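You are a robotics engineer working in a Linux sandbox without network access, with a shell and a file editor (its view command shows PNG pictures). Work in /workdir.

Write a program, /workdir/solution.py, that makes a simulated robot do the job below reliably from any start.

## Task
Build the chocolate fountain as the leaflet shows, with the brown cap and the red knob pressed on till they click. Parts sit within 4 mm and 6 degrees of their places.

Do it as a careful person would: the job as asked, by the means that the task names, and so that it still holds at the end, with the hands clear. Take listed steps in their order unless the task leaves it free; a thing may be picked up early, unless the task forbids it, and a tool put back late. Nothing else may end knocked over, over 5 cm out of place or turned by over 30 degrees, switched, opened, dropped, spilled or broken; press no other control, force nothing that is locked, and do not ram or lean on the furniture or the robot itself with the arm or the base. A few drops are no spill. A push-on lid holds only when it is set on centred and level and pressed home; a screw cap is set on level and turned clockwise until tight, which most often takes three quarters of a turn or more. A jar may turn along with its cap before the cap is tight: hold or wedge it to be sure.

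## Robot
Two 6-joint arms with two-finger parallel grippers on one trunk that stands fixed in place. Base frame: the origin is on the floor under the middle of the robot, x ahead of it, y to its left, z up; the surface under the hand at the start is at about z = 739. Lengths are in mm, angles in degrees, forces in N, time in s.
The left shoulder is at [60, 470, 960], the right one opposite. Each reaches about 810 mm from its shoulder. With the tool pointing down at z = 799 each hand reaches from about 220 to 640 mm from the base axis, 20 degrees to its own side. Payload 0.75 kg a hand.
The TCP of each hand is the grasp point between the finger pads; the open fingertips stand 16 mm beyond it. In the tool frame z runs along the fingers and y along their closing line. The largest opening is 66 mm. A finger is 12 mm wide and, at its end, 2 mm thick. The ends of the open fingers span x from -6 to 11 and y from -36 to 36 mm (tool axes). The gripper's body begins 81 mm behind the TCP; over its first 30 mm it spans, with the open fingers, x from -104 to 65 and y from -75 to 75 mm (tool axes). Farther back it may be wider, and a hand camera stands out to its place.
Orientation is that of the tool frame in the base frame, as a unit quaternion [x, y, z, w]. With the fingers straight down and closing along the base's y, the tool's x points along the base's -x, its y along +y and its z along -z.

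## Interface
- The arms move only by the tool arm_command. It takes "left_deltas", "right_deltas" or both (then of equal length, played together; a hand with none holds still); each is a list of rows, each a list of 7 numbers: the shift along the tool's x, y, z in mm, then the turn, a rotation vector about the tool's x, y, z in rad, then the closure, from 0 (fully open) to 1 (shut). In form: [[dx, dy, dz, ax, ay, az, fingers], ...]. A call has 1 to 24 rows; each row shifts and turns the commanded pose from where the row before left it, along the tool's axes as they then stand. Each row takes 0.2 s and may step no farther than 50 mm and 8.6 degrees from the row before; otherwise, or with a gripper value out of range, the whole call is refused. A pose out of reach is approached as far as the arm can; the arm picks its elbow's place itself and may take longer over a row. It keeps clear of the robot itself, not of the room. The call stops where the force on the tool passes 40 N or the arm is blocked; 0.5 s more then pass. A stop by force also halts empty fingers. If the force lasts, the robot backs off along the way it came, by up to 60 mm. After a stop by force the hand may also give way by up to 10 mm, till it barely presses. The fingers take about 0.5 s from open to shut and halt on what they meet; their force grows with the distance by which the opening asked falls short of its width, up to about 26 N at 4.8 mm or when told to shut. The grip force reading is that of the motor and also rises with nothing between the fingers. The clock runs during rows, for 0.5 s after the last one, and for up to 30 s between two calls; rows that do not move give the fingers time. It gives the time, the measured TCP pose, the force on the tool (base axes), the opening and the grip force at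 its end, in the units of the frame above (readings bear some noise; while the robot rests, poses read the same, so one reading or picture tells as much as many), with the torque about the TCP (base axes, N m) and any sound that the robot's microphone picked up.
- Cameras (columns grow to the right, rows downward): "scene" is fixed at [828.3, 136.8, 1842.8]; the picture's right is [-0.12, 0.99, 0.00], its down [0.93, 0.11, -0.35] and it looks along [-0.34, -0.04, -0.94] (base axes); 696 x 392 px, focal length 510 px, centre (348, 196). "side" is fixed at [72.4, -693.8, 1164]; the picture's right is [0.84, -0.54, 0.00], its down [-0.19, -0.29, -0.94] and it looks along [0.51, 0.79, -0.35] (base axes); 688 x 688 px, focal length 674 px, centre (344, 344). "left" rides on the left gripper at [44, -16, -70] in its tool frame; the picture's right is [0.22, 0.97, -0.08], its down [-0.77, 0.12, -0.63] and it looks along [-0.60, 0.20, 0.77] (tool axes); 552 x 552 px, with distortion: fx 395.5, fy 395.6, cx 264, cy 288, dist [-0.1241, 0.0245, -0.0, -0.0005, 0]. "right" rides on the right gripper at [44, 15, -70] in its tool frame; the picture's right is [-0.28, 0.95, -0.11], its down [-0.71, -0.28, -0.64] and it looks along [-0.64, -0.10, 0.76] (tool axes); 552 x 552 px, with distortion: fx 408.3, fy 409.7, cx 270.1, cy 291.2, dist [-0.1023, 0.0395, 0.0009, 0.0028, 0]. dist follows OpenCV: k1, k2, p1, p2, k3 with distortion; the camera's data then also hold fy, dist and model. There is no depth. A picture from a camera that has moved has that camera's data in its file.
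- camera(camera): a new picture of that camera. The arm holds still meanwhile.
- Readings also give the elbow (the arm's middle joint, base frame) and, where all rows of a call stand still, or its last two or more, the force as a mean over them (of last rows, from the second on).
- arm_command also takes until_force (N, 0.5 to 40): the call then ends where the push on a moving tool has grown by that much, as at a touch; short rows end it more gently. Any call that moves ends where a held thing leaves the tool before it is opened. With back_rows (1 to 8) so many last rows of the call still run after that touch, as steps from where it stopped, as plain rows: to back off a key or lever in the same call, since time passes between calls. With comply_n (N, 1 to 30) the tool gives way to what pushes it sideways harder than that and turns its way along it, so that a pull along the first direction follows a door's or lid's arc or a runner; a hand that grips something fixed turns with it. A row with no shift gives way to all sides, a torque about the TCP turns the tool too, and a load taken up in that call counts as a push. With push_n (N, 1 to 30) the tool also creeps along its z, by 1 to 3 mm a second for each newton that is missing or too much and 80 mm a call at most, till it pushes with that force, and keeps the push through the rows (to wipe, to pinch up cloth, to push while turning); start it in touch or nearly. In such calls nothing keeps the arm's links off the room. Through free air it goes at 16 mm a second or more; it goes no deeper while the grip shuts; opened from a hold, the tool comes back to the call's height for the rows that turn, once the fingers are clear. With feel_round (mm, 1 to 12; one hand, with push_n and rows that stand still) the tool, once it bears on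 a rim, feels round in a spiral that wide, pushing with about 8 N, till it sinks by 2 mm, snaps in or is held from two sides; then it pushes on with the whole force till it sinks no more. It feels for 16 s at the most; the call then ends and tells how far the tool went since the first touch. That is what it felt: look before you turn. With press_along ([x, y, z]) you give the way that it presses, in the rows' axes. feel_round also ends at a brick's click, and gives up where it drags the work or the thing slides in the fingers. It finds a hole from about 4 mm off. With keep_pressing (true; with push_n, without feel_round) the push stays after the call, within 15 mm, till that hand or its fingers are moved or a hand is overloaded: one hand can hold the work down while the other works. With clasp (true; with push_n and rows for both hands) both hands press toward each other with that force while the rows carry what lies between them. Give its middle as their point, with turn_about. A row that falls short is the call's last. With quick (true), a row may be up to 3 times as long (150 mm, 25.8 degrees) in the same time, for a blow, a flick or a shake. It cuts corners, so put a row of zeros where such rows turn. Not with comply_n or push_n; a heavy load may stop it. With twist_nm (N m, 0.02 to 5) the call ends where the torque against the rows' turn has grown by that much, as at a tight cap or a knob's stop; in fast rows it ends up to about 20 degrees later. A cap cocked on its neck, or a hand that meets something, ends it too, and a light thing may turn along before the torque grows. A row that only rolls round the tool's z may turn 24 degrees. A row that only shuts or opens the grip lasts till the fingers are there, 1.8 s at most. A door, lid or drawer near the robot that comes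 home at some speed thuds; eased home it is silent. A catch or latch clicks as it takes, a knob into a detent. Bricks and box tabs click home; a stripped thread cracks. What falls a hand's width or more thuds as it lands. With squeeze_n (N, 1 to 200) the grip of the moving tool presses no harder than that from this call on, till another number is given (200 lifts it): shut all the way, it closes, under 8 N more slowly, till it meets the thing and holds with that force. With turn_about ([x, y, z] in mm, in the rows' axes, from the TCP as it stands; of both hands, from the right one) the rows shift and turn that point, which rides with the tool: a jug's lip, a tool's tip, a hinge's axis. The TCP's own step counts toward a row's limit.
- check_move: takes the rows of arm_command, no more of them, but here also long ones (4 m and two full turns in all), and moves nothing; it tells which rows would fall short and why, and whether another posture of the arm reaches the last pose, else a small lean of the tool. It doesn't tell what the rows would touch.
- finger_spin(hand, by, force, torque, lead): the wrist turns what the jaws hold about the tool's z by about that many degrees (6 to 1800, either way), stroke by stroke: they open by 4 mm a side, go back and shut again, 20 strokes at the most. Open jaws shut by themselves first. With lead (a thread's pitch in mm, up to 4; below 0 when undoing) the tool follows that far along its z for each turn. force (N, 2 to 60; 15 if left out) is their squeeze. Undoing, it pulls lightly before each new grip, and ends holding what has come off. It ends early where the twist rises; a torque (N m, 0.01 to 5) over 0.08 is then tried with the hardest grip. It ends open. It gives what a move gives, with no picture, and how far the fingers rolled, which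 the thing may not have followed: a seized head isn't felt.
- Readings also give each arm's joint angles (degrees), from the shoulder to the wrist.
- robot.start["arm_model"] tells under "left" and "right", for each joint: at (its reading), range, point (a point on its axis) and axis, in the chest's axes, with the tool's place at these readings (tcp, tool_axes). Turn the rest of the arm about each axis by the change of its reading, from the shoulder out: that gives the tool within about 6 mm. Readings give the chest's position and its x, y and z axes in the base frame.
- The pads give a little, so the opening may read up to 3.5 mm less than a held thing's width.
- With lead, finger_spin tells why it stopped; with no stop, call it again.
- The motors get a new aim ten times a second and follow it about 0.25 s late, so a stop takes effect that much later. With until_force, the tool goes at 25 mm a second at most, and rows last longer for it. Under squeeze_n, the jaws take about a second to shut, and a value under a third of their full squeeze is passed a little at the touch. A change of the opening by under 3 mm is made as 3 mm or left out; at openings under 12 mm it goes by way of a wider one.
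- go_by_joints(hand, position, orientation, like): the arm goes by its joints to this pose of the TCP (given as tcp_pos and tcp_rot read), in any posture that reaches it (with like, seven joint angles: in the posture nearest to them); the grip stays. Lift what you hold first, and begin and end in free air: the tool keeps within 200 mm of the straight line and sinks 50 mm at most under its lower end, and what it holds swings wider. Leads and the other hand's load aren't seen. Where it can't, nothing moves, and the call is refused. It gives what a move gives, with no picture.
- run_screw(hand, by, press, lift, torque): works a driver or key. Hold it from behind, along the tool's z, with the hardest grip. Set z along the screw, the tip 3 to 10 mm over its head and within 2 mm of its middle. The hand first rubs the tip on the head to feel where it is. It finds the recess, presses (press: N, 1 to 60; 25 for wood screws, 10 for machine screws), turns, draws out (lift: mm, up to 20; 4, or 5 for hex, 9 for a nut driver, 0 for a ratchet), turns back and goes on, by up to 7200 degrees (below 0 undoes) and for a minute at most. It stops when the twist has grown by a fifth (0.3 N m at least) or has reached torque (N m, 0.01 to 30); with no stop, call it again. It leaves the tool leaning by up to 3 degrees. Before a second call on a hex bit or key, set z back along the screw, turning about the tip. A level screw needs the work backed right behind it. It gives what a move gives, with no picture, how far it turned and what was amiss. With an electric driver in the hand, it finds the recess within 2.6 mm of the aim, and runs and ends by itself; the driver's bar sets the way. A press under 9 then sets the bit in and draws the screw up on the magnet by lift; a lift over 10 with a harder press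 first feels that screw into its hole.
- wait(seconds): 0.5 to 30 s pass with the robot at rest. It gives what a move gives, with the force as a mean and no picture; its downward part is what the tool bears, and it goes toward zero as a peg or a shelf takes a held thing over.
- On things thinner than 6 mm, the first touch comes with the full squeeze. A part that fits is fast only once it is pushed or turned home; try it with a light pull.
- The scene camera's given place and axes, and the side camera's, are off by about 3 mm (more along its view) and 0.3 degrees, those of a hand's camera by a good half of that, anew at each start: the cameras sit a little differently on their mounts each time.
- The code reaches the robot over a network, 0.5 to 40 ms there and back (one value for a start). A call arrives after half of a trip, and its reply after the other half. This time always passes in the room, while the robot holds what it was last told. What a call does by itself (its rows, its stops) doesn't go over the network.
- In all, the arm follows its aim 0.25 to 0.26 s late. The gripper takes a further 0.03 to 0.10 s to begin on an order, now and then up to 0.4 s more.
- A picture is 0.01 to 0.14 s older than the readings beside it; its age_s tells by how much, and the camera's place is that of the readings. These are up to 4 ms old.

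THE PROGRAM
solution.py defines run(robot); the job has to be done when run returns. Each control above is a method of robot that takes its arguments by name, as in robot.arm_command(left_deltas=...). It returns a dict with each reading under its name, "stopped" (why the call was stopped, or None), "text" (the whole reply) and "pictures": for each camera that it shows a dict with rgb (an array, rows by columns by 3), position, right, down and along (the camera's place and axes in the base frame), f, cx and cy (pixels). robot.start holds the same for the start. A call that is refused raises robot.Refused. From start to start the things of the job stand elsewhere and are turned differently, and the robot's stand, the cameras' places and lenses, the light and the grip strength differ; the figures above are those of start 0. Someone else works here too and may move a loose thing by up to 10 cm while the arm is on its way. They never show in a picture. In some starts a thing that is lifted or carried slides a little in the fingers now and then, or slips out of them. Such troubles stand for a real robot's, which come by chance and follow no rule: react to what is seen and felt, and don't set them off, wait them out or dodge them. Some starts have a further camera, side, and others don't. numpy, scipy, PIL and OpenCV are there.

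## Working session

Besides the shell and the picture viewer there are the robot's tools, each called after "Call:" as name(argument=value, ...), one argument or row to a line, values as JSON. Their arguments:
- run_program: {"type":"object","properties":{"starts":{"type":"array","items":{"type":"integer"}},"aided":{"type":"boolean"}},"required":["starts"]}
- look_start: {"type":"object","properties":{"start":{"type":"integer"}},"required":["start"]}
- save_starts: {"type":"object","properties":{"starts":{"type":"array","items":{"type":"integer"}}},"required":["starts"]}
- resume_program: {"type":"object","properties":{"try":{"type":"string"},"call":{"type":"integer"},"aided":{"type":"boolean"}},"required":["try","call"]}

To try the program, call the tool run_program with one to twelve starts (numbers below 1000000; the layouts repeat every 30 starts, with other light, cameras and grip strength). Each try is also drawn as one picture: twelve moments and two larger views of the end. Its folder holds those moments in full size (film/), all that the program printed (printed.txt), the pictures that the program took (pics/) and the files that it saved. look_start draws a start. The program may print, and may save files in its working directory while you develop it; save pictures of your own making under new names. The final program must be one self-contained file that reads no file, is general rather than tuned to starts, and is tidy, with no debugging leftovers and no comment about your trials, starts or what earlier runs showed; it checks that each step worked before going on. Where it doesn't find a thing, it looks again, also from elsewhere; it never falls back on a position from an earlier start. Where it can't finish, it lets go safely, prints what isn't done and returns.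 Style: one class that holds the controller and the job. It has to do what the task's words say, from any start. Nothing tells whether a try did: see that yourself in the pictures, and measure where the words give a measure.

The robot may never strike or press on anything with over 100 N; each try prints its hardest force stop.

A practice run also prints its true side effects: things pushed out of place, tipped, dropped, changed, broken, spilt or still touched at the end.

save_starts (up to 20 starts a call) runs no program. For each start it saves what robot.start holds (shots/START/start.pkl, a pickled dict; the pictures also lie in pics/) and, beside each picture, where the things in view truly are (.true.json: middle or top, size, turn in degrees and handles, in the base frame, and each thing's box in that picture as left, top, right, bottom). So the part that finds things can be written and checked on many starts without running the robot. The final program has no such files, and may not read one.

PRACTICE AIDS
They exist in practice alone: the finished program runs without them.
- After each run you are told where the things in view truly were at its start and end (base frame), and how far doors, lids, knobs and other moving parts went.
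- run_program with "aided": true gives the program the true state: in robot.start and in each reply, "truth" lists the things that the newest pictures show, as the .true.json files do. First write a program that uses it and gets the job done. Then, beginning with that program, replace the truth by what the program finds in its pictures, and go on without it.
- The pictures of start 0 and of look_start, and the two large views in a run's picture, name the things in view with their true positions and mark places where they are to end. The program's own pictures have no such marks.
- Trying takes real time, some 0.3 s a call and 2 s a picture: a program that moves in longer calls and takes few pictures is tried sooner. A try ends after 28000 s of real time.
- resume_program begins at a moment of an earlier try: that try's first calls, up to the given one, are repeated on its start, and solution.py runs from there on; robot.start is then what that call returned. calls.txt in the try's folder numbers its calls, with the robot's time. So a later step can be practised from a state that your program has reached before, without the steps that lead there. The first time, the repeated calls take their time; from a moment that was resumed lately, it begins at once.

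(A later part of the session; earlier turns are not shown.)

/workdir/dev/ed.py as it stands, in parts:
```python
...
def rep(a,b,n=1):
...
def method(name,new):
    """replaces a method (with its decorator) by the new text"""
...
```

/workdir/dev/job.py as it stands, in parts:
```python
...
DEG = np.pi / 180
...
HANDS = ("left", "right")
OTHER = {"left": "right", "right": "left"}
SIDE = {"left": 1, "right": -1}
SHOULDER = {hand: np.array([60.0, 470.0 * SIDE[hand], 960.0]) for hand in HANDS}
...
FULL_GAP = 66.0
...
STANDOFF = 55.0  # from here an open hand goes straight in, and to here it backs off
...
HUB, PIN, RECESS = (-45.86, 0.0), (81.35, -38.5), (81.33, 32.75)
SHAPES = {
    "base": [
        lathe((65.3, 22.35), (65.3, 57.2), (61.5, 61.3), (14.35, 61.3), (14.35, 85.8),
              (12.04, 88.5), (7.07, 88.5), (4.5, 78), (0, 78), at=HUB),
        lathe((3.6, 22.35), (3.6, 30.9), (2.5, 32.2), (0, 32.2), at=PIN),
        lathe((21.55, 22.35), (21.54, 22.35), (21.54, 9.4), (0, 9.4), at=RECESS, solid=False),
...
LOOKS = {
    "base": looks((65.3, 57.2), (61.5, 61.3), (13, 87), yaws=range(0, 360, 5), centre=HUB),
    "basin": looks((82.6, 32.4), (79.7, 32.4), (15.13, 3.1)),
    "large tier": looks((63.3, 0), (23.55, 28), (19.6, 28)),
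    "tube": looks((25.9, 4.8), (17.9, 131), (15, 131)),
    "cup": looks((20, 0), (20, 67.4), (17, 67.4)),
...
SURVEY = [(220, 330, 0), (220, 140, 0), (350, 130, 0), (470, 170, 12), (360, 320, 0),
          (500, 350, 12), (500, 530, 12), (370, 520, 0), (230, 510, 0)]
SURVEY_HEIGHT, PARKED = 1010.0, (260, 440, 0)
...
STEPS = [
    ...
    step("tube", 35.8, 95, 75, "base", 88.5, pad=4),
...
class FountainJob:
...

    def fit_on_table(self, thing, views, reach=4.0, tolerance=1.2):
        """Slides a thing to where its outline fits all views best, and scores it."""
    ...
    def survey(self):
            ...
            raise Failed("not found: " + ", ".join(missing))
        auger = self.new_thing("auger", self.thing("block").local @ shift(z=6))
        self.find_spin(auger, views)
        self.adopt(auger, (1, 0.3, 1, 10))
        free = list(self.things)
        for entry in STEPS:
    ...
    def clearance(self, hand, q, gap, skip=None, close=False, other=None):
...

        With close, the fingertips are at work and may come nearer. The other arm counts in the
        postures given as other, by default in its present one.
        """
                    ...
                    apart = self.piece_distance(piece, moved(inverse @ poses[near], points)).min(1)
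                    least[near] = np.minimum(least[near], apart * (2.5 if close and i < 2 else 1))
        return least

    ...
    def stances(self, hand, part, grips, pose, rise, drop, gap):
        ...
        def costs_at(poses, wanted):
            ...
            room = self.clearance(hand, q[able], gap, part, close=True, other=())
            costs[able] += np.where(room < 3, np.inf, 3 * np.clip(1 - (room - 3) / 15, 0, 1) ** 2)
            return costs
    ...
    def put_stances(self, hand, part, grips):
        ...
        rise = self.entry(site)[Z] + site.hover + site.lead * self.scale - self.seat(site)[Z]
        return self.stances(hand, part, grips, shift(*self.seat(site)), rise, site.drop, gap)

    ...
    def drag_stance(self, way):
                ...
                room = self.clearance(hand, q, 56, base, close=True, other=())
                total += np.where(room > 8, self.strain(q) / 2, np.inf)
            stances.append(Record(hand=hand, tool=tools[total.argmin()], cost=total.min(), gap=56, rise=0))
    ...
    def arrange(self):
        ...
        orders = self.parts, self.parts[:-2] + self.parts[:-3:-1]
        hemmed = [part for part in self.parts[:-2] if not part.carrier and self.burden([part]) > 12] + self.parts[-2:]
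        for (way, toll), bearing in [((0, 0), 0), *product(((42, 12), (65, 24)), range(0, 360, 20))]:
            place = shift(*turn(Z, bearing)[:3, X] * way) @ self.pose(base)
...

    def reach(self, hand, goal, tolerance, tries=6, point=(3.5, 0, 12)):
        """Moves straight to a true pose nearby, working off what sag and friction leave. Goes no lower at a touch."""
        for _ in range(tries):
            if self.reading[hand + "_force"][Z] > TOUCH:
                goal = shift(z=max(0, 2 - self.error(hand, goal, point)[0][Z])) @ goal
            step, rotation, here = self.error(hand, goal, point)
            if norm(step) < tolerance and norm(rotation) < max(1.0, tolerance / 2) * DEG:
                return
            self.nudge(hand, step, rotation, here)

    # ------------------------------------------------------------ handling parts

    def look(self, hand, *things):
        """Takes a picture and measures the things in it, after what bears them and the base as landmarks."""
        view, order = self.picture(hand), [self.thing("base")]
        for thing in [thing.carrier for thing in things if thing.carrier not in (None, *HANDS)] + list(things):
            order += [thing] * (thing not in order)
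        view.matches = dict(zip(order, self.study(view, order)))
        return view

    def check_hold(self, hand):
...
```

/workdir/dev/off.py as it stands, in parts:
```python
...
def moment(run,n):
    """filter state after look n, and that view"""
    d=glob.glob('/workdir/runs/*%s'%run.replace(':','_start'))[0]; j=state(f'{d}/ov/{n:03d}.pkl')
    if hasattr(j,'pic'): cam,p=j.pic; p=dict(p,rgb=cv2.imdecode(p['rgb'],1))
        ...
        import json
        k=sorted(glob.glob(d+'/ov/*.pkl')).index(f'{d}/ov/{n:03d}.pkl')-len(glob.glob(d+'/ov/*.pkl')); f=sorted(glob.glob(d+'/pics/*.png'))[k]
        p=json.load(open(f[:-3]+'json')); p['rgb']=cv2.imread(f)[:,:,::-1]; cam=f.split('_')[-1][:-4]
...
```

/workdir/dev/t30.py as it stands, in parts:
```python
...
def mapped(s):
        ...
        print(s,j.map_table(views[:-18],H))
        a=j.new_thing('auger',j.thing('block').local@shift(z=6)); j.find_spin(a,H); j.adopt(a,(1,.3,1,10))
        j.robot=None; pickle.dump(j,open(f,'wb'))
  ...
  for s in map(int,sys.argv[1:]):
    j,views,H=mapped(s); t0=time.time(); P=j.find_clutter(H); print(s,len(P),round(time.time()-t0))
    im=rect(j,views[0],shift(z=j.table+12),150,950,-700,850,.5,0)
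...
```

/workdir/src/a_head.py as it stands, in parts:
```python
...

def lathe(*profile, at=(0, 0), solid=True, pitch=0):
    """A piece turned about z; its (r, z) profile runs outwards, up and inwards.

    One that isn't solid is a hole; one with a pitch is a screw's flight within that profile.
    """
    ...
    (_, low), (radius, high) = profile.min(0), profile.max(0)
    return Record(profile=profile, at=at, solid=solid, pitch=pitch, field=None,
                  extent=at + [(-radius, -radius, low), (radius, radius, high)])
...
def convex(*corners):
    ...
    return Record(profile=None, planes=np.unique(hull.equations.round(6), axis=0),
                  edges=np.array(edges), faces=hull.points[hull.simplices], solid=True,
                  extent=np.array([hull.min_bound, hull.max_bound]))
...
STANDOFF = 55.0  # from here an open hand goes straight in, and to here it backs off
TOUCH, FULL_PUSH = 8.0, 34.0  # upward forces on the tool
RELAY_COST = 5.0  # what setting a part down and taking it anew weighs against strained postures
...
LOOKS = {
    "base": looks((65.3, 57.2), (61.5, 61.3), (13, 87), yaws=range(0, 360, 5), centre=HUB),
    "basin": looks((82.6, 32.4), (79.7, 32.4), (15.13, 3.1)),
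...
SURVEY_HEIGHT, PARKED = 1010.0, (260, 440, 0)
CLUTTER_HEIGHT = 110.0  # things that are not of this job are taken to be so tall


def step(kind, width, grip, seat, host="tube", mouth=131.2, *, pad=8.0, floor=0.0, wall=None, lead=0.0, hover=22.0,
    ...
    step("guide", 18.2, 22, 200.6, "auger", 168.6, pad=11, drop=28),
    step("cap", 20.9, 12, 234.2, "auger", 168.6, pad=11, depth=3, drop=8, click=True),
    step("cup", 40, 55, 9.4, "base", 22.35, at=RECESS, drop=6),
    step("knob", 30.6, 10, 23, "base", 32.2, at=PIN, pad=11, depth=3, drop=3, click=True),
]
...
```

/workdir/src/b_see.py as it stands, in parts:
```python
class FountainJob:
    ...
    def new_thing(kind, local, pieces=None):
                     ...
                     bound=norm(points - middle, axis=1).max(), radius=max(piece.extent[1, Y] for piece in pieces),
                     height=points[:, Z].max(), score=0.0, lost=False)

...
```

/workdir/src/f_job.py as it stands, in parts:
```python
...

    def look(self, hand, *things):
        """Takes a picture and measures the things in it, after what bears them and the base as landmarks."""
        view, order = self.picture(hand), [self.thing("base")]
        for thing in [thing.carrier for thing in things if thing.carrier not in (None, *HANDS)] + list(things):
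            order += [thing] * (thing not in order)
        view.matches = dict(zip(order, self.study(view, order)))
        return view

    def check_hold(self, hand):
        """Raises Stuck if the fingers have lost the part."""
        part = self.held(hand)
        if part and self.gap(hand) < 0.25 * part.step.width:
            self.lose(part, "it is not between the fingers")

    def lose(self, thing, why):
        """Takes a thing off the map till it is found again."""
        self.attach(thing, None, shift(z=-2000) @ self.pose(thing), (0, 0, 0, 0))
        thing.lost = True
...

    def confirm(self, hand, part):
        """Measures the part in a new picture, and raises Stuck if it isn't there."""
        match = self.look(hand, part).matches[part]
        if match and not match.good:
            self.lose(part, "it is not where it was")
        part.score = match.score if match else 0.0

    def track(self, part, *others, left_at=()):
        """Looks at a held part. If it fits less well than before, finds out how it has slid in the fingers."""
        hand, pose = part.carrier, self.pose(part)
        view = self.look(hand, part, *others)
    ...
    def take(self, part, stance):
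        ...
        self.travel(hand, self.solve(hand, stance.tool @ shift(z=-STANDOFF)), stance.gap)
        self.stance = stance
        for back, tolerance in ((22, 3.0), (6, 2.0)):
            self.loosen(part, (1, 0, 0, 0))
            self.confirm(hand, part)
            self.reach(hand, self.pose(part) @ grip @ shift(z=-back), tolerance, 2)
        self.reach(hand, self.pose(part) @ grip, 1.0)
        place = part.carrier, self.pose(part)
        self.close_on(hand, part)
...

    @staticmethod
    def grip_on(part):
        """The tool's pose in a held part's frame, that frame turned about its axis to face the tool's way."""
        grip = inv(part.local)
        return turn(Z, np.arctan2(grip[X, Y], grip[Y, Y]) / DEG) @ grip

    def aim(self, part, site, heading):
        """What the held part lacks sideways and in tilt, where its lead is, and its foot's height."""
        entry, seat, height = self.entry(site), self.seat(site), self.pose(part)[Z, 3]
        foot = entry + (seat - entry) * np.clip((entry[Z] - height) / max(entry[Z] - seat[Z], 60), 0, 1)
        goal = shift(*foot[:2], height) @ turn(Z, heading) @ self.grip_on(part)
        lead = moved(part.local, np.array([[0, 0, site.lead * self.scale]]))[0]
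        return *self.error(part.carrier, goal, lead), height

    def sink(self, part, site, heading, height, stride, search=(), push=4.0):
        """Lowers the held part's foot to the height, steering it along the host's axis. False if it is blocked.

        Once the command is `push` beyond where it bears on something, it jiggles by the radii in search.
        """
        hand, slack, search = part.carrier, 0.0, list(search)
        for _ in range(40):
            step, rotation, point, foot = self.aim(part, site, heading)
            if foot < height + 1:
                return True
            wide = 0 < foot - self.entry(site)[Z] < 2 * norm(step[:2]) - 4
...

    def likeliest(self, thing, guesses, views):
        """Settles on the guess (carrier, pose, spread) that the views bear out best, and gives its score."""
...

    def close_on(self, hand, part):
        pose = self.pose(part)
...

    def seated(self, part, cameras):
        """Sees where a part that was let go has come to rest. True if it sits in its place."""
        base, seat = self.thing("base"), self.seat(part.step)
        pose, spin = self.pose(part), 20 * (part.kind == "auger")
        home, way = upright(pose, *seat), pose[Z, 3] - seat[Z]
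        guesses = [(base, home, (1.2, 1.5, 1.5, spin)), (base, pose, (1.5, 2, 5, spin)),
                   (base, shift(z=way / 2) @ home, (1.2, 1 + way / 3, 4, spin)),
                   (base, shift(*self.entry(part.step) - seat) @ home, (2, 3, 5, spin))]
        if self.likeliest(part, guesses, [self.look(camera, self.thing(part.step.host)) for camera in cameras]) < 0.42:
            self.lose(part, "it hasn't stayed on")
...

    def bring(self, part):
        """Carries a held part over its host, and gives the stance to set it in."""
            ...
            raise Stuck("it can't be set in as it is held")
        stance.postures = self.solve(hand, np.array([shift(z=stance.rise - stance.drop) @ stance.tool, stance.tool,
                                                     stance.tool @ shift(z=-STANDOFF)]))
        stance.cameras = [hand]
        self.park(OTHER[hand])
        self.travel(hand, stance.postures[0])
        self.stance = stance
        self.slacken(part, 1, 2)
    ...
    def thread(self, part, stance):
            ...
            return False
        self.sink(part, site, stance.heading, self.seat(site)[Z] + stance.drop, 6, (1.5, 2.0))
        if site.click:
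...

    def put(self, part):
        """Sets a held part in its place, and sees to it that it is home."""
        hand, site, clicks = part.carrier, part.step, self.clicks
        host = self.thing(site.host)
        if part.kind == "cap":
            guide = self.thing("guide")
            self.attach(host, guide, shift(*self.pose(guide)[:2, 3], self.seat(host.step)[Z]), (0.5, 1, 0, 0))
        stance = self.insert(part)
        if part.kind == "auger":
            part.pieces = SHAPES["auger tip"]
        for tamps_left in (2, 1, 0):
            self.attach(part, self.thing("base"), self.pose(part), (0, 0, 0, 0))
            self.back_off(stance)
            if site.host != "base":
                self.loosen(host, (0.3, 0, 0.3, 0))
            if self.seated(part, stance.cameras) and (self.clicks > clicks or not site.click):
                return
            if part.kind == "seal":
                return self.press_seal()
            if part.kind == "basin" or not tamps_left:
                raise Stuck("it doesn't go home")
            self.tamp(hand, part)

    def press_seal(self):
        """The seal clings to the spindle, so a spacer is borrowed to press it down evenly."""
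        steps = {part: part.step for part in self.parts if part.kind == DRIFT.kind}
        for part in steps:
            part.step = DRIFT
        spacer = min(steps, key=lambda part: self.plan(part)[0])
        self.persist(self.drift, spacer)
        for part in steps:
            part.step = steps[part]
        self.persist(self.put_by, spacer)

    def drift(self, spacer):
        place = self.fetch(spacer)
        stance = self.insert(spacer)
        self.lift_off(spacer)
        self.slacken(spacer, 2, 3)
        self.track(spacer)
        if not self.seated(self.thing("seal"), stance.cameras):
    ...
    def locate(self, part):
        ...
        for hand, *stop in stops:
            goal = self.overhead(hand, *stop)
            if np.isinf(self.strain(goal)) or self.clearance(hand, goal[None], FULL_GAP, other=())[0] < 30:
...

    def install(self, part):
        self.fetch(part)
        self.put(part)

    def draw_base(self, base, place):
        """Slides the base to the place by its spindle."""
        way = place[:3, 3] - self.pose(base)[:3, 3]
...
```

```bash
cd /workdir; export OMP_NUM_THREADS=1; cat > dev/t31.py <<'E'
from off import *
R=[]
for run in sys.argv[2:]:
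    d=glob.glob('/workdir/runs/*%s'%run.replace(':','_start'))[0]
    for n in sorted(int(f.split('/')[-1][:-4]) for f in glob.glob(d+'/ov/*.pkl')):
        j,v=moment(run,n); S=j.screens(v)
        for t in j.things:
            if t.carrier is None and t.kind in LOOKS and not t.lost:
                rel=inv(v.pose)@j.pose(t); o=j.outline(v,t,rel,S)
                if o and o.share>.12:
                    p,nn,fl=j.draw(v,o,rel); sl=np.array(list(product(np.linspace(-3,3,7),repeat=2)))
                    sc=j.edge_fit(v,p+np.moveaxis(fl[...,:2]@sl.T,-1,0),nn,1.5).mean(1)
                    c=moved(j.pose(t),t.middle[None])[0]
                    D=[norm(np.array(x['centre'][:2])-c[:2]) for x in j.truth if NAME.get(x['name'],x['name'])==t.kind]
                    R.append((run,n,t.kind,o.share,len(p),o.mm_per_px,sc.max(),sc[24],min(D,default=-1),j.held(v.camera) is not None))
pickle.dump(R,open(sys.argv[1],'wb'))
E
cd dev; (python3 t31.py ../tmp/g1.pkl 033:1 033:4 033:7 033:26 032:6 &  python3 t31.py ../tmp/g2.pkl 033:29 033:17 033:21 033:24; wait) 2>&1 | tail; cd ..; grep -n -B8 -A6 "MOVED auger cap" runs/033_start29/log.txt | head -40 | cut -c1-150
```

```text
115-  -> plan (inf, hand=left cost=inf drop=0.00 heading=-180 rise=35 gap=56.60 tilt=-60, None)
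116-  PLAN @42 knob early=True
117-  -> plan (11.51, hand=right cost=0.65 drop=0.00 heading=45 rise=35 gap=56.60 tilt=15, [330.    0.  730.3])
118-TAKE @42 knob hand=right cost=0.65 drop=0.00 heading=45 rise=35 gap=56.60 tilt=15
119-  TRAVEL @42 left [ -9.9 -29.6 127.4   2.   79.6  -3.7] 66.00
120-   #43 t77 l 6r [ 263.   441.9 1014. ] F [-3.6  1.4 -2. ] gap 66.0 0.1   
121-  TRAVEL @43 right [71.6 51.4 58.4 -9.1 54.6 33.8] 56.60
122-   #44 t82 r 24r [342.   36.2 858.3] F [-4.  -7.1  0.8] gap 56.8 0.0   
123:  MOVED auger cap [300.  50. 741.] [271.  50. 741.] 0
124-   #45 t83 r 5r [278.4  95.8 816.1] F [-2.6 -8.4  1.4] gap 56.8 0.1   
125-   #46 look r: base 0.83 sh0.66 sp1 su1 [-0.6 -0.6  0.3] [-0.  0.]; knob 0.90 sh1.00 sp2 su0 [-0.2  0.  -0. ] [-0.  0.]
126-  REACH @46 right [281.9  94.2 774.4] 3.00 2
127:  MOVED auger cap [271.  50. 741.] [243.  50. 741.] 0
128-   #47 t85 r 4r [281.8 104.7 777. ] F [-2.7 -8.7  2.3] gap 56.8 0.0   
129-   #48 look r: base 0.84 sh0.60 sp1 su1 [-0.  -0.2 -0.1] [-0.  0.]; knob 0.79 sh1.00 sp3 su0 [ 0.  -0.3 -0.1] [ 0. -0.]
130-  REACH @48 right [284.8  96.9 759.1] 2.00 2
131-   #49 t86 r 2r [282.9 107.4 761.8] F [-1.2 -9.7  1.7] gap 56.8 0.0   
132-  REACH @49 right [285.9  98.  753.3] 1.00
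133-   #50 t87 r 2r [285.9 111.2 757.3] F [-2.9 -9.5  2. ] gap 56.8 0.0   
--
2212-  MOVED large tier [401. 124. 851.] [396. 126. 850.] 6
2213-  MOVED short spacer [401. 124. 872.] [395. 126. 877.] 6
2214-  MOVED medium tier [399. 124. 883.] [393. 127. 888.] 7
2215-  MOVED short spacer [399. 124. 915.] [390. 128. 915.] 7
2216-  MOVED small tier [399. 126. 922.] [389. 129. 927.] 6
2217-  MOVED tower crown [398. 125. 955.] [386. 130. 954.] 6
2218-  MOVED white auger [398. 126. 896.] [391. 127. 894.] 6
2219-  MOVED auger guide [399. 124. 952.] [385. 129. 956.] 6
2220:  MOVED auger cap [398. 124. 983.] [382. 130. 981.] 6
2221-   #985 t1225 l 7r [525.9  98.7 820. ] F [ 8.3 -7.5 -1.4] gap 44.0 0.0   
2222-   #986 t1226 l 2r [526.   97.1 828.8] F [-0.9  0.5 -2.9] gap 44.0 0.1   
2223-  SEATED @986 knob (right, left)
2224-   #987 look r: base 0.79 sh0.53 sp0 su0 [-0.  0. -0.] [0. 0.]
2225-   #988 look l: base 0.82 sh0.13 sp1 su1 [0.2 0.1 0.1] [ 0. -0.]
2226-  LIKELIEST @988 knob ((base, [527.6  97.  754.7], (1.20, 1.50, 1.50, 0)), (base, [528.3  96.9 753.9], (1.50, 2, 5, 0)), (base, [527.6  97.  754.
```

```bash
cd /workdir; cat > dev/t32.py <<'E'
import pickle,numpy as np
R=pickle.load(open('tmp/g1.pkl','rb'))+pickle.load(open('tmp/g2.pkl','rb'))
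for k in sorted({r[2] for r in R}):
    s=k.ljust(13)
    for lo,hi in ((.12,.25),(.25,.5),(.5,.75),(.75,1.1)):
        x=np.array([r[6] for r in R if r[2]==k and lo<=r[3]<hi and r[8]<15])
        s+=' | %4d '%len(x)+(' '.join('%.2f'%v for v in np.percentile(x,(0,1,5,50))) if len(x) else '')
    print(s)
print('moved:',' '.join('%s#%d %s sh%.2f %.2f d%.0f;'%(r[0][4:],r[1],r[2][:5],r[3],r[6],r[8]) for r in R if r[8]>=15 and r[3]>.25)[:2500])
print('low:',' '.join('%s#%d %s sh%.2f n%d %.1f %.2f d%.0f;'%(r[0][4:],r[1],r[2][:5],r[3],r[4],r[5],r[6],r[8]) for r in R if r[8]<15 and r[3]>.5 and r[6]<.36)[:2000])
E
python3 dev/t32.py
```

```text
base          |  439 0.63 0.66 0.72 0.86 |  342 0.62 0.70 0.74 0.83 |  102 0.76 0.77 0.78 0.84 |   12 0.82 0.82 0.83 0.85
basin         |    8 0.74 0.74 0.76 0.85 |   20 0.80 0.80 0.82 0.87 |    9 0.76 0.76 0.77 0.88 |    1 0.76 0.76 0.76 0.76
block         |  174 0.29 0.43 0.56 0.86 |  203 0.50 0.54 0.58 0.75 |  153 0.46 0.56 0.62 0.72 |  166 0.50 0.51 0.60 0.73
cap           |    1 0.89 0.89 0.89 0.89 |   20 0.72 0.72 0.72 0.82 |   39 0.33 0.36 0.40 0.79 |  139 0.18 0.58 0.68 0.86
crown         |   44 0.54 0.55 0.60 0.84 |   72 0.63 0.66 0.72 0.82 |   41 0.68 0.69 0.73 0.83 |  141 0.61 0.62 0.67 0.82
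cup           |   50 0.58 0.60 0.67 0.92 |  103 0.46 0.52 0.68 0.84 |  115 0.57 0.66 0.71 0.84 |  182 0.59 0.61 0.72 0.84
guide         |   21 0.71 0.72 0.75 0.90 |   54 0.65 0.67 0.73 0.89 |   32 0.70 0.72 0.79 0.86 |  206 0.21 0.71 0.80 0.90
knob          |   20 0.87 0.87 0.87 0.94 |   63 0.63 0.67 0.78 0.90 |   45 0.55 0.55 0.58 0.88 |  244 0.57 0.62 0.82 0.92
large tier    |   39 0.15 0.33 0.73 0.89 |   20 0.81 0.81 0.82 0.89 |   15 0.79 0.79 0.79 0.85 |   48 0.73 0.75 0.79 0.88
long spacer   |   15 0.49 0.54 0.71 0.89 |   52 0.68 0.70 0.74 0.88 |   32 0.67 0.70 0.78 0.87 |   70 0.74 0.78 0.82 0.89
medium tier   |   40 0.52 0.60 0.74 0.86 |   47 0.71 0.72 0.76 0.84 |   37 0.60 0.63 0.73 0.84 |   99 0.75 0.78 0.78 0.85
seal          |    2 0.72 0.72 0.72 0.74 |    7 0.89 0.89 0.90 0.94 |    3 0.79 0.79 0.80 0.90 |   43 0.74 0.78 0.91 0.95
short spacer  |   31 0.47 0.51 0.65 0.87 |   59 0.75 0.75 0.78 0.90 |   65 0.79 0.79 0.82 0.87 |  251 0.66 0.69 0.75 0.88
small tier    |   23 0.75 0.76 0.79 0.86 |   46 0.68 0.71 0.75 0.81 |   23 0.74 0.74 0.76 0.82 |  107 0.75 0.75 0.77 0.83
tube          |   15 0.65 0.65 0.66 0.85 |   48 0.58 0.62 0.72 0.85 |   49 0.53 0.60 0.72 0.86 |   34 0.60 0.61 0.69 0.84
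moved: 1#238 short sh1.00 0.03 d61; 4#96 knob sh0.84 0.02 d82; 4#113 knob sh1.00 0.00 d82; 4#119 knob sh1.00 0.02 d82; 4#123 knob sh1.00 0.00 d82; 4#132 knob sh1.00 0.00 d82; 4#141 knob sh1.00 0.00 d82; 4#268 knob sh0.78 0.00 d82; 4#275 knob sh0.75 0.00 d82; 4#278 knob sh1.00 0.00 d82; 4#282 knob sh1.00 0.00 d82; 4#290 knob sh1.00 0.00 d82; 4#296 knob sh1.00 0.00 d82; 4#301 knob sh0.81 0.12 d82; 4#304 knob sh0.79 0.34 d82; 4#313 knob sh0.64 0.21 d82; 4#315 knob sh0.63 0.28 d82; 4#378 knob sh0.64 0.27 d82; 4#663 knob sh0.79 0.12 d82; 4#665 knob sh0.62 0.05 d82; 4#669 knob sh0.57 0.22 d82; 4#671 knob sh0.77 0.06 d82; 4#715 knob sh0.53 0.00 d82; 4#723 knob sh0.50 0.00 d82; 4#726 knob sh1.00 0.00 d82; 4#731 knob sh1.00 0.00 d82; 4#738 knob sh1.00 0.00 d82; 4#764 knob sh1.00 0.00 d82; 4#768 knob sh0.68 0.38 d82; 4#771 knob sh0.46 0.50 d82; 4#778 knob sh0.61 0.20 d82; 4#811 knob sh1.00 0.06 d82; 4#813 knob sh0.73 0.02 d82; 4#823 knob sh0.41 0.04 d82; 4#825 knob sh0.78 0.00 d82; 4#908 knob sh1.00 0.01 d82; 7#319 long  sh1.00 0.15 d58; 26#58 base sh0.38 0.07 d31; 6#468 short sh1.00 0.00 d76; 29#46 cap sh1.00 0.10 d22; 29#48 cap sh1.00 0.10 d50; 29#57 cap sh1.00 0.09 d50; 29#59 cap sh1.00 0.10 d50; 29#61 cap sh1.00 0.00 d50; 29#73 cap sh0.29 0.00 d50; 29#87 cap sh0.50 0.00 d50; 29#89 cap sh1.00 0.00 d50; 29#90 cap sh0.47 0.00 d50; 29#95 cap sh1.00 0.00 d50; 29#96 cap sh0.43 0.00 d50; 29#99 cap sh1.00 0.00 d51; 29#100 cap sh0.37 0.00 d50; 29#106 cap sh1.00 0.00 d50; 29#107 cap sh0.39 0.00 d50; 29#120 cap sh1.00 0.00 d50; 29#121 cap sh0.54 0.00 d51; 29#139 cap sh1.00 0.01 d50; 29#146 cap sh1.00 0.00 d50; 29#150 cap sh1.00 0.00 d50; 29#156 cap sh1.00 0.00 d50; 29#161 cap sh1.00 0.01 d50; 29#162 cap sh0.27 0.08 d50; 29#185 cap sh1.00 0.00 d50; 29#189 cap sh1.00 0.00 d50; 29#193 cap sh1.00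 0.00 d50; 29#199 cap sh1.00 0.00 d50; 29#225 cap sh1.00 0.00 d50; 29#268 cap sh0.79 0.00 d50; 29#272 cap sh0.79 0.00 d50; 29#280 cap sh0.79 0.01 d50; 29#286 cap sh0.79 0.00 d50; 29#357 cap sh0.79 0.09 d50; 29#367 cap sh0.52 0.01 d50; 29#467 cap sh0.69 0.00 d50; 29#479 cap sh0.26 0.00 d50; 29#536 cap sh1.00 0.01 d51; 29#539 cap sh1.00 0.01 d51; 29#545 cap sh1.00 0.00 d51; 29#549 cap sh1.00 0.01 d51; 29#557 cap sh1.00 0.02 d51; 29#568 cap sh1.00 0.00 d51; 29#571 cap sh0.33 0.01 d51; 29#581 cap sh0.70 0.09 d51; 29#676 cap sh0.50 0.00 d50; 29#684 cap sh0.46 0.00 d50; 29#730 cap sh0.82 0.00 d50; 29#739 cap sh1.00 0.00 d50; 29#742 cap sh0.47 0.05 d50; 29#745 cap sh0.47 0.03 d50; 29#751 cap sh0.75 
low: 4#313 cap sh0.59 n16 1.2 0.33 d3; 21#358 guide sh1.00 n60 2.0 0.21 d9; 21#358 cap sh1.00 n23 2.1 0.18 d9;
```

```bash
cd /workdir; cat dev/ed.py; cat dev/t8c.py | head -50; cat dev/res.sh; cat dev/sum.py
```

```text
import glob
def rep(a,b,n=1):
    hit=0
    for f in glob.glob('/workdir/src/*.py'):
        s=open(f).read(); hit+=s.count(a)
    assert hit==n or (n==0 and hit),(hit,a)
    for f in glob.glob('/workdir/src/*.py'):
        s=open(f).read(); open(f,'w').write(s.replace(a,b))
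def method(name,new):
    """replaces a method (with its decorator) by the new text"""
    import re
    for f in glob.glob('/workdir/src/*.py'):
        s=open(f).read(); m=re.search(r'(    @\w+\n)?    def %s\(.*?\n(?=\n    def |\n    @|\n    # --|\n\ndef |\Z)'%name,s,re.S)
        if m:
            open(f,'w').write(s[:m.start()]+new.lstrip('\n')+s[m.end()+(not new):]); return
    raise KeyError(name)
import re
from t8b import *
for s in map(int,sys.argv[1:]):
    j=full(s); out=['%2d'%s]; t0=time.time()
    def set_down(part,spot): out.append('{%s %d,%d}'%(part.kind,*spot[:2,3])); j.attach(part,None,spot,(1,0,0,0))
    def draw_base(B,P): out.append('BASE%s%s'%((P-j.pose(B))[:2,3].round(),[t.kind for t in j.in_the_way(P)] or '')); j.attach(B,None,P,(1,0,0,0))
    j.take=lambda *a:0; j.set_down=set_down; j.draw_base=draw_base; j.make_room(); out.append('%.0fs'%(time.time()-t0))
    for i in range(15):
        if i==1: out.append('|'); j.make_room()
        part=j.parts[i]
        for _ in range(3):
            c,st,spot=j.plan(part)
            if spot is None: break
            out.append('[%s %s>%d,%d]'%(part.kind,st.hand[0],*spot[:2,3])); j.attach(part,None,spot,(1,0,0,0))
        out.append('FAIL %s%s'%(part.kind,j.pose(part)[:2,3].round()) if c>99 else '%s%d'%(st.hand[0],np.degrees(np.arctan2(st.grip[0,2],-st.grip[2,2])))+('!%.0f'%c if c>4 else ''))
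        j.attach(part,j.thing('base'),shift(*j.seat(part.step)),(1,1,1,0))
        if part.kind=='seal':
            j.attach(part,j.thing('base'),shift(z=20)@j.pose(part),(1,1,1,0)); S={p:p.step for p in j.parts if p.kind=='short spacer'}
            for p in S: p.step=DRIFT
            out.append('D%.0f'%min(j.plan(p)[0] for p in S))
            for p in S: p.step=S[p]
            j.attach(part,j.thing('base'),shift(*j.seat(part.step)),(1,1,1,0))
    out=[o for o in out if not re.fullmatch(r'[lr]-?\d+',o)]
    print(*out,flush=True)
#!/bin/bash
# res.sh RUN CALL STEP : solution.py that goes on from a plan checkpoint
cd /workdir; dev/mk.sh
cat > solution.py <<F
import sys; sys.path.insert(0,'/workdir/dev')
from wrap import *
def run(robot): go(robot,lambda j: j.build($3),'/workdir/runs/$1/ck/$2.pkl')
F
import sys,glob,re
for a in sys.argv[1:]:
  for f in sorted(glob.glob('/workdir/runs/%s/log.txt'%(a.replace(':','_start') if ':' in a else a+'_*'))):
    n=0; out=f.split('/')[-2]+':'; kind=''
    for l in open(f):
        m=re.search(r'[#@](\d+)',l); n=int(m.group(1)) if m else n; l=re.sub(r' +',' ',l.strip())
        if l.startswith('INSTALL'): out+=' |%s@%d'%(''.join(w[:3] for w in l.split()[2:]),n)
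        elif l.startswith('JIGGLE'): out+='J'
        elif l.startswith('TAMP'): out+='T'
        elif l.startswith('PRESS'): out+='P'
        elif l.startswith('-> sink False'): out+='b'
        elif l.startswith('-> seated False'): out+='?'
        elif l.startswith('-> thread False'): out+=' MISS'
        elif l.startswith('-> approach False'): out+=' SLID'
        elif l.startswith('DRIFT'): out+=' drift@%d'%n
        elif l.startswith('MOVED') or re.match('STUCK in (take|put|set_down|locate|drift)',l): out+=' <%d %s>'%(n,l.replace('STUCK in ','')[:70])
        elif re.match('LOCATE|SET_DOWN|DRAW',l): out+=' %s@%d'%(l.split()[0].lower(),n)
        elif 'stopped' in l: out+=' <%d %s>'%(n,l.split('hand): ')[-1][:26])
        elif 'heard' in l: out+='(%s)'%l.split('heard')[-1][1:12].strip()
        elif l.startswith('Traceback'): out+=' CRASH'
    print(re.sub(r' \|\w+@\d+J?J?b?(P\(snap\))?(?= \||$)','.',out))
```

```bash
cd /workdir; cp -r src tmp/src_ctx6; cat > tmp/e8.py <<'E'
import sys; sys.path.insert(0,'/workdir/dev')
from ed import *
rep('''def lathe(*profile, at=(0, 0), solid=True, pitch=0):''','''def lathe(*profile, at=(0, 0), solid=True, pitch=0, vague=False):''')
rep('''one with a pitch is a screw's flight within that profile.''','''one with a pitch is a screw's flight within that profile;
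    a vague one stands for something of unknown shape.''')
rep("solid=solid, pitch=pitch, field=None,","solid=solid, pitch=pitch, vague=vague, field=None,")
rep("faces=hull.points[hull.simplices], solid=True,","faces=hull.points[hull.simplices], solid=True, vague=False,")
rep('''CLUTTER_HEIGHT = 110.0  # things that are not of this job are taken to be so tall
''','''CLUTTER_HEIGHT = 110.0  # things that are not of this job are taken to be so tall
OFF_THE_MAP = shift(z=-2000)
''')
rep('''looks((65.3, 57.2), (61.5, 61.3), (13, 87), yaws''','''looks((65.3, 57.2), (61.5, 61.3), (13, 87), (82.6, 94.2), yaws''')
rep("depth=3, drop=8, click=True","depth=3, click=True")
rep("depth=3, drop=3, click=True","depth=3, click=True")
rep("score=0.0, lost=False)","score=0.0, lost=False, last_seen=None, clicks=0)")
method('find_clutter','''
    def add_clutter(self, place, radius):
        post = lathe((0, 0), (radius, 0), (radius, CLUTTER_HEIGHT), (0, CLUTTER_HEIGHT), vague=True)
        self.adopt(self.new_thing("clutter", shift(*place[:2]), [post]), (0, 0, 0, 0))

    def find_clutter(self, views):
        """Maps other people's things near the job's, as posts over the patches where no view shows a bare table."""
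        cells = np.stack(np.meshgrid(np.arange(200, 950, 5), np.arange(-850, 850, 5), [self.table + 12]), -1)
        shape, cells = cells.shape[:2], cells.reshape(-1, 3)
        shown, bare = np.zeros((2, len(cells)), bool)
        for view in views:
            plain = np.ones(view.rgb.shape[:2], np.uint8)
            plain[tuple(view.edge_pixels[view.edge_strength > 4 * view.grain].astype(int).T[::-1])] = 0
            seen = moved(inv(view.pose), cells)
            pixels = self.pixels(view, seen)
            kept = self.in_frame(view, pixels)
            kept[kept] = self.unhidden(seen[kept], view.screens)
            room = cv2.distanceTransform(plain, cv2.DIST_L2, 3)[tuple(np.rint(pixels[kept]).astype(int).T[::-1])]
            shown[kept] = True
            bare[kept] |= room * seen[kept, Z] / view.focal[0] > 9
        patches = cv2.distanceTransform((shown & ~bare).astype(np.uint8).reshape(shape), cv2.DIST_L2, 5).ravel() * 5
        known = {thing: self.pose(thing) for thing in self.things}
        places = np.array([pose[:3, 3] for thing, pose in known.items() if thing.kind in LOOKS])
        while patches.max() > 20:
            middle, radius = cells[patches.argmax()], min(40, patches.max() - 3)
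            patches[norm(cells - middle, axis=1) < 1.2 * radius] = 0
            apart = min(self.distance(thing, moved(inv(pose), middle[None]))[0] for thing, pose in known.items())
            if apart > 0.8 * radius and norm(places - middle, axis=1).min() < 230:
                self.add_clutter(middle, radius)
''')
method('find_spin','''
    def in_block(self):
        """Guesses (carrier, pose, spread) at how the auger stands in its block."""
        block = self.thing("block")
        return [(block, pose, (1, 0.3, 1, 15)) for pose in self.pose(block) @ shift(z=6) @ turn(Z, range(0, 360, 45))]

    def on_site(self, part, pose):
        """Guesses at where a part has come to rest that was let go at this pose over its seat."""
        base, seat, spin = self.thing("base"), self.seat(part.step), 20 * (part.kind == "auger")
        home, way = upright(pose, *seat), pose[Z, 3] - seat[Z]
        return [(base, home, (1.2, 1.5, 1.5, spin)), (base, pose, (1.5, 2, 5, spin)),
                (base, shift(z=way / 2) @ home, (1.2, 1 + way / 3, 4, spin)),
                (base, shift(*self.entry(part.step) - seat) @ home, (2, 3, 5, spin))]

    def whereabouts(self, thing, views):
        """Guesses at where a lost thing is."""
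        last, guesses = thing.last_seen, []
        with self.supposing([(thing, OFF_THE_MAP)]):
            self.prepare(views)
            if thing.kind == "base":
                turned = upright(last, 0, 0, self.table) @ turn(Z, range(-30, 31, 15)) @ inv(shift(*HUB))
                poses = [pose for place in self.propose("base", views, 3, 2.0) for pose in shift(*place) @ turned]
                return [(None, last, (15, 0, 0, 5))] + [(None, pose, (6, 0, 0, 7)) for pose in poses]
            if thing.kind == "auger":
                guesses = self.in_block()
            elif found := self.find(thing.kind, views):
                guesses = [(None, self.pose(found), (4, 0, 0, 4 * (thing.kind == "block")))]
        if thing in self.parts and norm(last[:2, 3] - self.seat(thing.step)[:2]) < 30:
            guesses += self.on_site(thing, last)
        return guesses

    def likeliest(self, thing, guesses, views):
        """Settles on the guess that the views bear out best, and gives its score."""
        before = self.snapshot()

        def try_out(guess):
            self.restore(before)
            self.attach(thing, *guess)
            matches = [match for view in views for match in self.study(view, [thing]) if match]
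            return sum(match.score * match.share for match in matches) / (0.05 + sum(match.share for match in matches))

        return try_out(max(guesses, key=try_out))

    def is_gone(self, thing, view):
        """Whether the view shows the thing's place on the table without it."""
        relative = inv(view.pose) @ self.pose(thing)
        outline = self.outline(view, thing, relative, view.screens)
        if outline is None or outline.share < (0.12 if thing.kind == "base" else 0.4) or outline.mm_per_px > 1.2:
            return False
        return self.sliding_fit(view, outline, relative, self.square(3), 1.5).max() < 0.3
''')
s=open('/workdir/src/f_job.py').read(); i=s.index('    def likeliest'); k=s.index('    def close_on'); open('/workdir/src/f_job.py','w').write(s[:i]+s[k:])
method('fit_on_table','''
    @staticmethod
    def square(reach):
        return np.array(list(product(np.linspace(-reach, reach, 9), np.linspace(-reach, reach, 9), [0])))

    def sliding_fit(self, view, outline, relative, slides, tolerance):
        """How well an outline fits the view's edges after each of the shifts along its thing's axes."""
        pixels, normals, flow = self.draw(view, outline, relative)
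        return self.edge_fit(view, pixels + np.moveaxis(flow[..., :3] @ slides.T, -1, 0), normals, tolerance).mean(1)

    def fit_on_table(self, thing, views, reach=4.0, tolerance=1.2):
        """Slides a thing to where its outline fits all views best, and scores it."""
        slides, pose = self.square(reach), self.pose(thing)
        total, weight = np.full(len(slides), 0.1), 0.5
        for view in views:
            relative = inv(view.pose) @ pose
            outline = self.outline(view, thing, relative, view.screens)
            if outline:
                total += outline.share * self.sliding_fit(view, outline, relative, slides @ pose[:3, :3], tolerance)
                weight += outline.share
        thing.local = shift(*slides[total.argmax()]) @ thing.local
        thing.score = total.max() / weight
        return thing.score
''')
rep('''        auger = self.new_thing("auger", self.thing("block").local @ shift(z=6))
        self.find_spin(auger, views)
        self.adopt(auger, (1, 0.3, 1, 10))
''','''        self.adopt(self.new_thing("auger", OFF_THE_MAP), (0, 0, 0, 0))
        self.likeliest(self.thing("auger"), self.in_block(), views)
        self.prepare(views)
        self.find_clutter(views)
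''')
rep('''                    least[near] = np.minimum(least[near], apart * (2.5 if close and i < 2 else 1))
''','''                    if close and (piece.vague or i < 2):
                        apart = MARGIN + 0.5 + apart / 2 if piece.vague else MARGIN - 0.5 + 3 * apart
                    least[near] = np.minimum(least[near], apart)
''')
rep('''        With close, the fingertips are at work and may come nearer. The other arm counts in the
        postures given as other, by default in its present one.''','''        With close, the hand is at work: its fingertips may come nearer, and what is vague doesn't bar it.
        The other arm counts in the postures given as other, by default in its present one.''')
rep("np.where(room < 3, np.inf, 3 * np.clip(1 - (room - 3) / 15, 0, 1) ** 2)","np.where(room < MARGIN, np.inf, 16 * np.clip(1 - (room - MARGIN) / 16, 0, 1) ** 4)")
rep("np.where(room > 8, self.strain(q) / 2","np.where(room > MARGIN + 4, self.strain(q) / 2")
rep('''TOUCH, FULL_PUSH =''','''MARGIN = 6.0  # the least room that a working hand keeps round its body
TOUCH, FULL_PUSH =''')
rep('''        return self.stances(hand, part, grips, shift(*self.seat(site)), rise, site.drop, gap)''','''        give = 2 * site.click
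        return self.stances(hand, part, grips, shift(*self.seat(site) - (0, 0, give)), rise + give, site.drop, gap)''')
rep('''self.seat(site)[Z] + stance.drop, 6, (1.5, 2.0))''','''self.seat(site)[Z] + max(stance.drop, 3 * site.click), 6, (1.5, 2.0))''')
rep('''        hemmed = [part for part in self.parts[:-2] if not part.carrier and self.burden([part]) > 12] + self.parts[-2:]
''','''        hemmed = [part for part in self.parts[:-2] if part.carrier is not base and self.burden([part]) > 12]
        hemmed += self.parts[-2:]
''')
method('overhead','''
    def overhead(self, hand, x, y, tilt, height=SURVEY_HEIGHT):
        """Joints for the tool high over the table, y counting to the hand's own side."""
        heading = np.arctan2(y * SIDE[hand] - SHOULDER[hand][Y], x - SHOULDER[hand][X]) / DEG / 2
        return self.solve(hand, shift(x, y * SIDE[hand], height) @ turn(Z, heading) @ turn(Y, 180 - tilt))
''')
method('reach','''
    def reach(self, hand, goal, tolerance, tries=6, point=(3.5, 0, 12)):
        """Moves straight to a true pose nearby, working off what sag and friction leave.

        It goes no lower at a touch. False if something holds the arm back.
        """
        lead, play = self.lead(hand), self.play[hand]
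        for _ in range(tries):
            if self.reading[hand + "_force"][Z] > TOUCH:
                goal = shift(z=max(0, 2 - self.error(hand, goal, point)[0][Z])) @ goal
            step, rotation, here = self.error(hand, goal, point)
            if norm(step) < tolerance and norm(rotation) < max(1.0, tolerance / 2) * DEG:
                break
            self.nudge(hand, step, rotation, here)
            lag = self.jacobian(hand, here)[:3] @ (self.lead(hand) - self.play[hand] - lead + play)
            if lag @ unit(step) > 13:
                self.relax(hand, lead)
                return False
        return True
''')
method('look','''
    def look(self, hand, *things):
        """Takes a picture and measures the things in it, after what bears them and the base as landmarks.

        Whatever has left its place on the table is noted as lost.
        """
        view, order = self.picture(hand), [self.thing("base")]
        for thing in [thing.carrier for thing in things if thing.carrier not in (None, *HANDS)] + list(things):
            order += [thing] * (thing not in order)
        view.matches = dict(zip(order, self.study(view, order)))
        self.place_view(view)
        view.screens = self.screens(view)
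        for thing in self.things:
            if thing.kind in LOOKS and thing.carrier is None and not thing.lost and self.is_gone(thing, view):
                self.lose(thing, "the base is not where it was" * (thing.kind == "base"))
        return view
''')
method('lose','''
    def lose(self, thing, trouble):
        """Takes a thing off the map till it is found again; only the base's place is still kept clear of."""
        if not thing.lost:
            thing.lost, thing.last_seen = True, self.pose(thing)
        if thing.kind != "base":
            self.attach(thing, None, OFF_THE_MAP, (0, 0, 0, 0))
        if trouble:
            raise Stuck(trouble)
''')
method('confirm','''
    def confirm(self, hand, part):
        """Measures the part in a new picture, and raises Stuck if it or anything else isn't in its place."""
        match = self.look(hand, part).matches[part]
        if any(thing.lost for thing in self.things):
            raise Stuck("something is not where it was")
        if match and not match.good:
            self.lose(part, "it is not where it was")
        part.score = match.score if match else 0.0
''')
rep('''        self.stance = stance
        for back, tolerance in ((22, 3.0), (6, 2.0)):
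            self.loosen(part, (1, 0, 0, 0))
            self.confirm(hand, part)
            self.reach(hand, self.pose(part) @ grip @ shift(z=-back), tolerance, 2)
        self.reach(hand, self.pose(part) @ grip, 1.0)
''','''        for back, tolerance, tries in ((22, 3.0, 2), (6, 2.0, 2), (0, 1.0, 6)):
            if back:
                self.loosen(part, (1, 0, 0, 0))
                self.confirm(hand, part)
            self.stance = stance
            if not self.reach(hand, self.pose(part) @ grip @ shift(z=-back), tolerance, tries):
                self.add_clutter((self.tool(hand) @ shift(z=-130))[:3, 3], 40)
                raise Stuck("something is in the hand's way")
''')
method('seated','''
    def seated(self, part, cameras):
        """Sees where a part that was let go has come to rest. True if it sits in its place."""
        views = [self.look(camera, self.thing(part.step.host)) for camera in cameras]
        if self.likeliest(part, self.on_site(part, self.pose(part)), views) < 0.42:
            self.lose(part, "it hasn't stayed on")
        pose = self.pose(part)
        return abs(pose[Z, 3] - self.seat(part.step)[Z]) < 2.7 and pose[Z, Z] > np.cos(4.5 * DEG)
''')
method('put','''
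    def put(self, part):
        """Sets a held part in its place, and sees to it that it is home."""
        part.clicks = self.clicks
        if part.kind == "cap":
            auger, guide = self.thing("auger"), self.thing("guide")
            self.attach(auger, guide, shift(*self.pose(guide)[:2, 3], self.seat(auger.step)[Z]), (0.5, 1, 0, 0))
        stance = self.insert(part)
        if part.kind == "auger":
            part.pieces = SHAPES["auger tip"]
        self.attach(part, self.thing("base"), self.pose(part), (0, 0, 0, 0))
        self.back_off(stance)
        if not self.settle(part, stance):
            raise Stuck("it doesn't go home")

    def settle(self, part, stance):
        """Looks whether a part on its host is home, and presses it there if need be. False if that fails."""
        site = part.step
        for tamps_left in (2, 1, 0):
            if site.host != "base":
                self.loosen(self.thing(site.host), (0.3, 0, 0.3, 0))
            if self.seated(part, stance.cameras) and (self.clicks > part.clicks or not site.click):
                return True
            if part.kind == "seal":
                self.press_seal()
                return True
            if part.kind == "basin" or not tamps_left:
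                return False
            self.tamp(stance.hand, part)
            self.back_off(stance)

    def inspect(self, part):
        """Goes back with empty hands to a part on its host, to settle it."""
        grips, costs = self.grips(part)
        stances = [stance for hand in HANDS for stance in self.put_stances(hand, part, grips)]
        stance = stances[np.argmin(np.tile(costs, 2) + [stance.cost for stance in stances])]
        if np.isinf(stance.cost):
            return False
        self.take_up(part, stance, stance.tool @ shift(z=-STANDOFF))
        self.look_on(part, stance, stance.hand)
        return self.settle(part, stance)
''')
rep('''        stance.postures = self.solve(hand, np.array([shift(z=stance.rise - stance.drop) @ stance.tool, stance.tool,
                                                     stance.tool @ shift(z=-STANDOFF)]))
        stance.cameras = [hand]
        self.park(OTHER[hand])
        self.travel(hand, stance.postures[0])
''','''        self.take_up(stance, shift(z=stance.rise - stance.drop) @ stance.tool)
''')
rep("self.take_up(part, stance,","self.take_up(stance,")
rep('''    def bring(self, part):''','''    def take_up(self, stance, start):
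        """Takes the stance's hand to the pose that it starts from, and notes the postures that it will pass."""
        stance.postures = self.solve(stance.hand, np.array([start, stance.tool, stance.tool @ shift(z=-STANDOFF)]))
        stance.cameras = [stance.hand]
        self.park(OTHER[stance.hand])
        self.travel(stance.hand, stance.postures[0], stance.gap)

    def bring(self, part):''')
method('locate','''
    def search(self, place):
        """Views from where the hands are, then from over the table, those that show this place first."""
        yield [self.look(hand) for hand in HANDS]
        stops = [(hand, x + ahead, y + aside, tilt) for hand, (x, y, tilt), (ahead, aside)
                 in product(HANDS, SURVEY, ((0, 0), (50, -80))) if not self.held(hand)]
        stops.sort(key=lambda stop: norm(place - (stop[1] + 110 + 5 * stop[3], stop[2] * SIDE[stop[0]])))
        for hand, *stop in stops:
            goal = self.overhead(hand, *stop, SURVEY_HEIGHT + 30 * self.thing("base").lost)
            if np.isfinite(self.strain(goal)) and self.clearance(hand, goal[None], FULL_GAP, other=())[0] > 30:
                self.park(OTHER[hand])
                self.travel(hand, goal, FULL_GAP)
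                yield [self.look(hand)]

    def locate(self, thing):
        """Finds a lost thing again."""
        views = []
        for more in self.search(thing.last_seen[:2, 3]):
            views = views[-4:] + more
            before, guesses = self.snapshot(), self.whereabouts(thing, views)
            if guesses and (thing.kind == "base" or len(views) > 3) and self.likeliest(thing, guesses, views) > 0.55:
                thing.lost = False
                return
            self.restore(before)
        raise Failed(f"the {thing.kind} is not to be found")
''')
method('install','''
    def install(self, part):
        if part.carrier is not self.thing("base") or not self.inspect(part):
            self.fetch(part)
            self.put(part)
''')
method('run','''
    def let_go(self):
        """Frees the hands as well as can be when the job is given up."""
        for thing in self.things:
            thing.lost = False
        with suppress(Failed, Stuck):
            self.recover()
        for hand in filter(self.held, HANDS):
            for _ in range(30):
                if not self.reach(hand, shift(z=-15) @ self.tool(hand), 5, 2):
                    break
            self.lose(self.held(hand), None)
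            self.back_off(Record(hand=hand, gap=FULL_GAP))

    def run(self):
        left = STEPS
        try:
            self.survey()
            for index in range(len(STEPS)):
                if self.parts[index].kind in ("basin", "seal"):
                    self.make_room()
                self.persist(self.install, self.parts[index])
                left = self.parts[index + 1:]
        except (Failed, Stuck, self.robot.Refused) as trouble:
            print(f"Stopped: {trouble}. Not done: {', '.join(entry.kind for entry in left)}.")
            with suppress(self.robot.Refused):
                self.let_go()
        for hand in HANDS:
            with suppress(Stuck, self.robot.Refused):
                self.park(hand)
''')
E
python3 tmp/e8.py && dev/mk.sh && cat dev/t8b.py | head -30
```

```text
from t8 import *
def full(s):
    j=world(s); free=list(j.things)
    for e in STEPS:
        if e.kind in [t.kind for t in free]: j.parts.append(free.pop([t.kind for t in free].index(e.kind))); j.parts[-1].step=e
    j.thing('base').step=SPINDLE
    for t in j.things: t.lost=False
    j.table_sides=ConvexHull(np.vstack([j.pose(p)[:2,3]+.65*p.radius*turn(Z,range(0,360,30))[:,:2,X] for p in j.parts])).equations
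    return j
if __name__=='__main__':
  for s in map(int,sys.argv[1:]):
    j=full(s); t0=time.time(); B=j.thing('base'); b0=j.burden(); P=j.arrange(); out='%2d burden %.1f'%(s,b0)
    d=P[:2,3]-j.pose(B)[:2,3]; j.attach(B,None,P,(1,0,0,0))
    if d.any() or j.parts[-1].kind=='cup': out+=' shift %s last %s -> %.1f'%(d.round(),j.parts[-1].kind,j.burden())
    print(out,'%.0fs'%(time.time()-t0),flush=True)
```

```bash
cd /workdir; export OMP_NUM_THREADS=1; cat > tmp/e9.py <<'E'
import sys; sys.path.insert(0,'/workdir/dev')
from ed import *
method('confirm','''
    def confirm(self, hand, part, *others):
        """Measures the part in a new picture, and raises Stuck if it or one of the others isn't in its place."""
        match = self.look(hand, part).matches[part]
        for thing in (part, *others):
            if thing.lost:
                raise Stuck(f"the {thing.kind} is not where it was")
        if match and not match.good:
            self.lose(part, "it is not where it was")
        part.score = match.score if match else 0.0
''')
rep('''                self.loosen(part, (1, 0, 0, 0))
                self.confirm(hand, part)''','''                self.loosen(part, (1, 0, 0, 0))
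                self.confirm(hand, part, *self.things)''')
rep('''        if thing.kind != "base":
            self.attach(thing, None, OFF_THE_MAP, (0, 0, 0, 0))
''','''        self.attach(thing, None, thing.last_seen if thing.kind == "base" else OFF_THE_MAP, (0, 0, 0, 0))
''')
E
python3 tmp/e9.py && dev/mk.sh; cat > dev/t30.py <<'E'
from off import *
import os
def mapped(s):
    j,views,T=load(s); H=[v for v in views if v.camera in HANDS]; j.reading=H[-1].reading
    f=f'/workdir/tmp/m3_{s}.pkl'
    if os.path.exists(f): j=pickle.load(open(f,'rb'))
    else:
        for v in H: j.mounts[v.camera]=inv(j.read_pose(v.camera,v.reading))@v.given
        t0=time.time(); print(s,j.map_table(views[:-18],H),round(time.time()-t0),end=' ')
        j.adopt(j.new_thing('auger',OFF_THE_MAP),(0,0,0,0)); print(j.likeliest(j.thing('auger'),j.in_block(),H),round(time.time()-t0))
        j.robot=None; pickle.dump(j,open(f,'wb'))
    j.prepare(views); return j,views,H
if __name__=='__main__':
  ims=[]
  for s in map(int,sys.argv[1:]):
    j,views,H=mapped(s); j.find_clutter(H); P=[t for t in j.things if t.kind=='clutter']
    im=rect(j,views[0],shift(z=j.table+12),150,950,-700,850,.45,0)
    for p in P: c=j.pose(p)[:2,3]; cv2.circle(im,(int((c[0]-150)*.45),int((c[1]+700)*.45)),int(p.radius*.45),(0,0,255))
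    ims.append(np.ascontiguousarray(im.transpose(1,0,2)[::-1,::-1]))
  grid(ims,2)
E
cd dev; (python3 t30.py 0 1 2 5 9 & python3 t30.py 12 16 21 26 28; wait) 2>&1 | tail -20; python3 t30.py 0 1 2 5 9 12 21 26
```

```text
0 [] 17 0.7801376447717299 19
1 [] 18 0.8286666109453333 19
2 [] 21 0.8279537670658444 22
5 [] 20 0.8374232493005459 21
9 [] 20 0.8102689571415788 21
12 [] 17 0.7686023456638371 18
16 [] 20 0.8415239817054186 21
21 [] 22 0.8500147563179872 23
26 [] 21 0.7984335736067125 22
28 [] 20 0.8496839836133699 21
```

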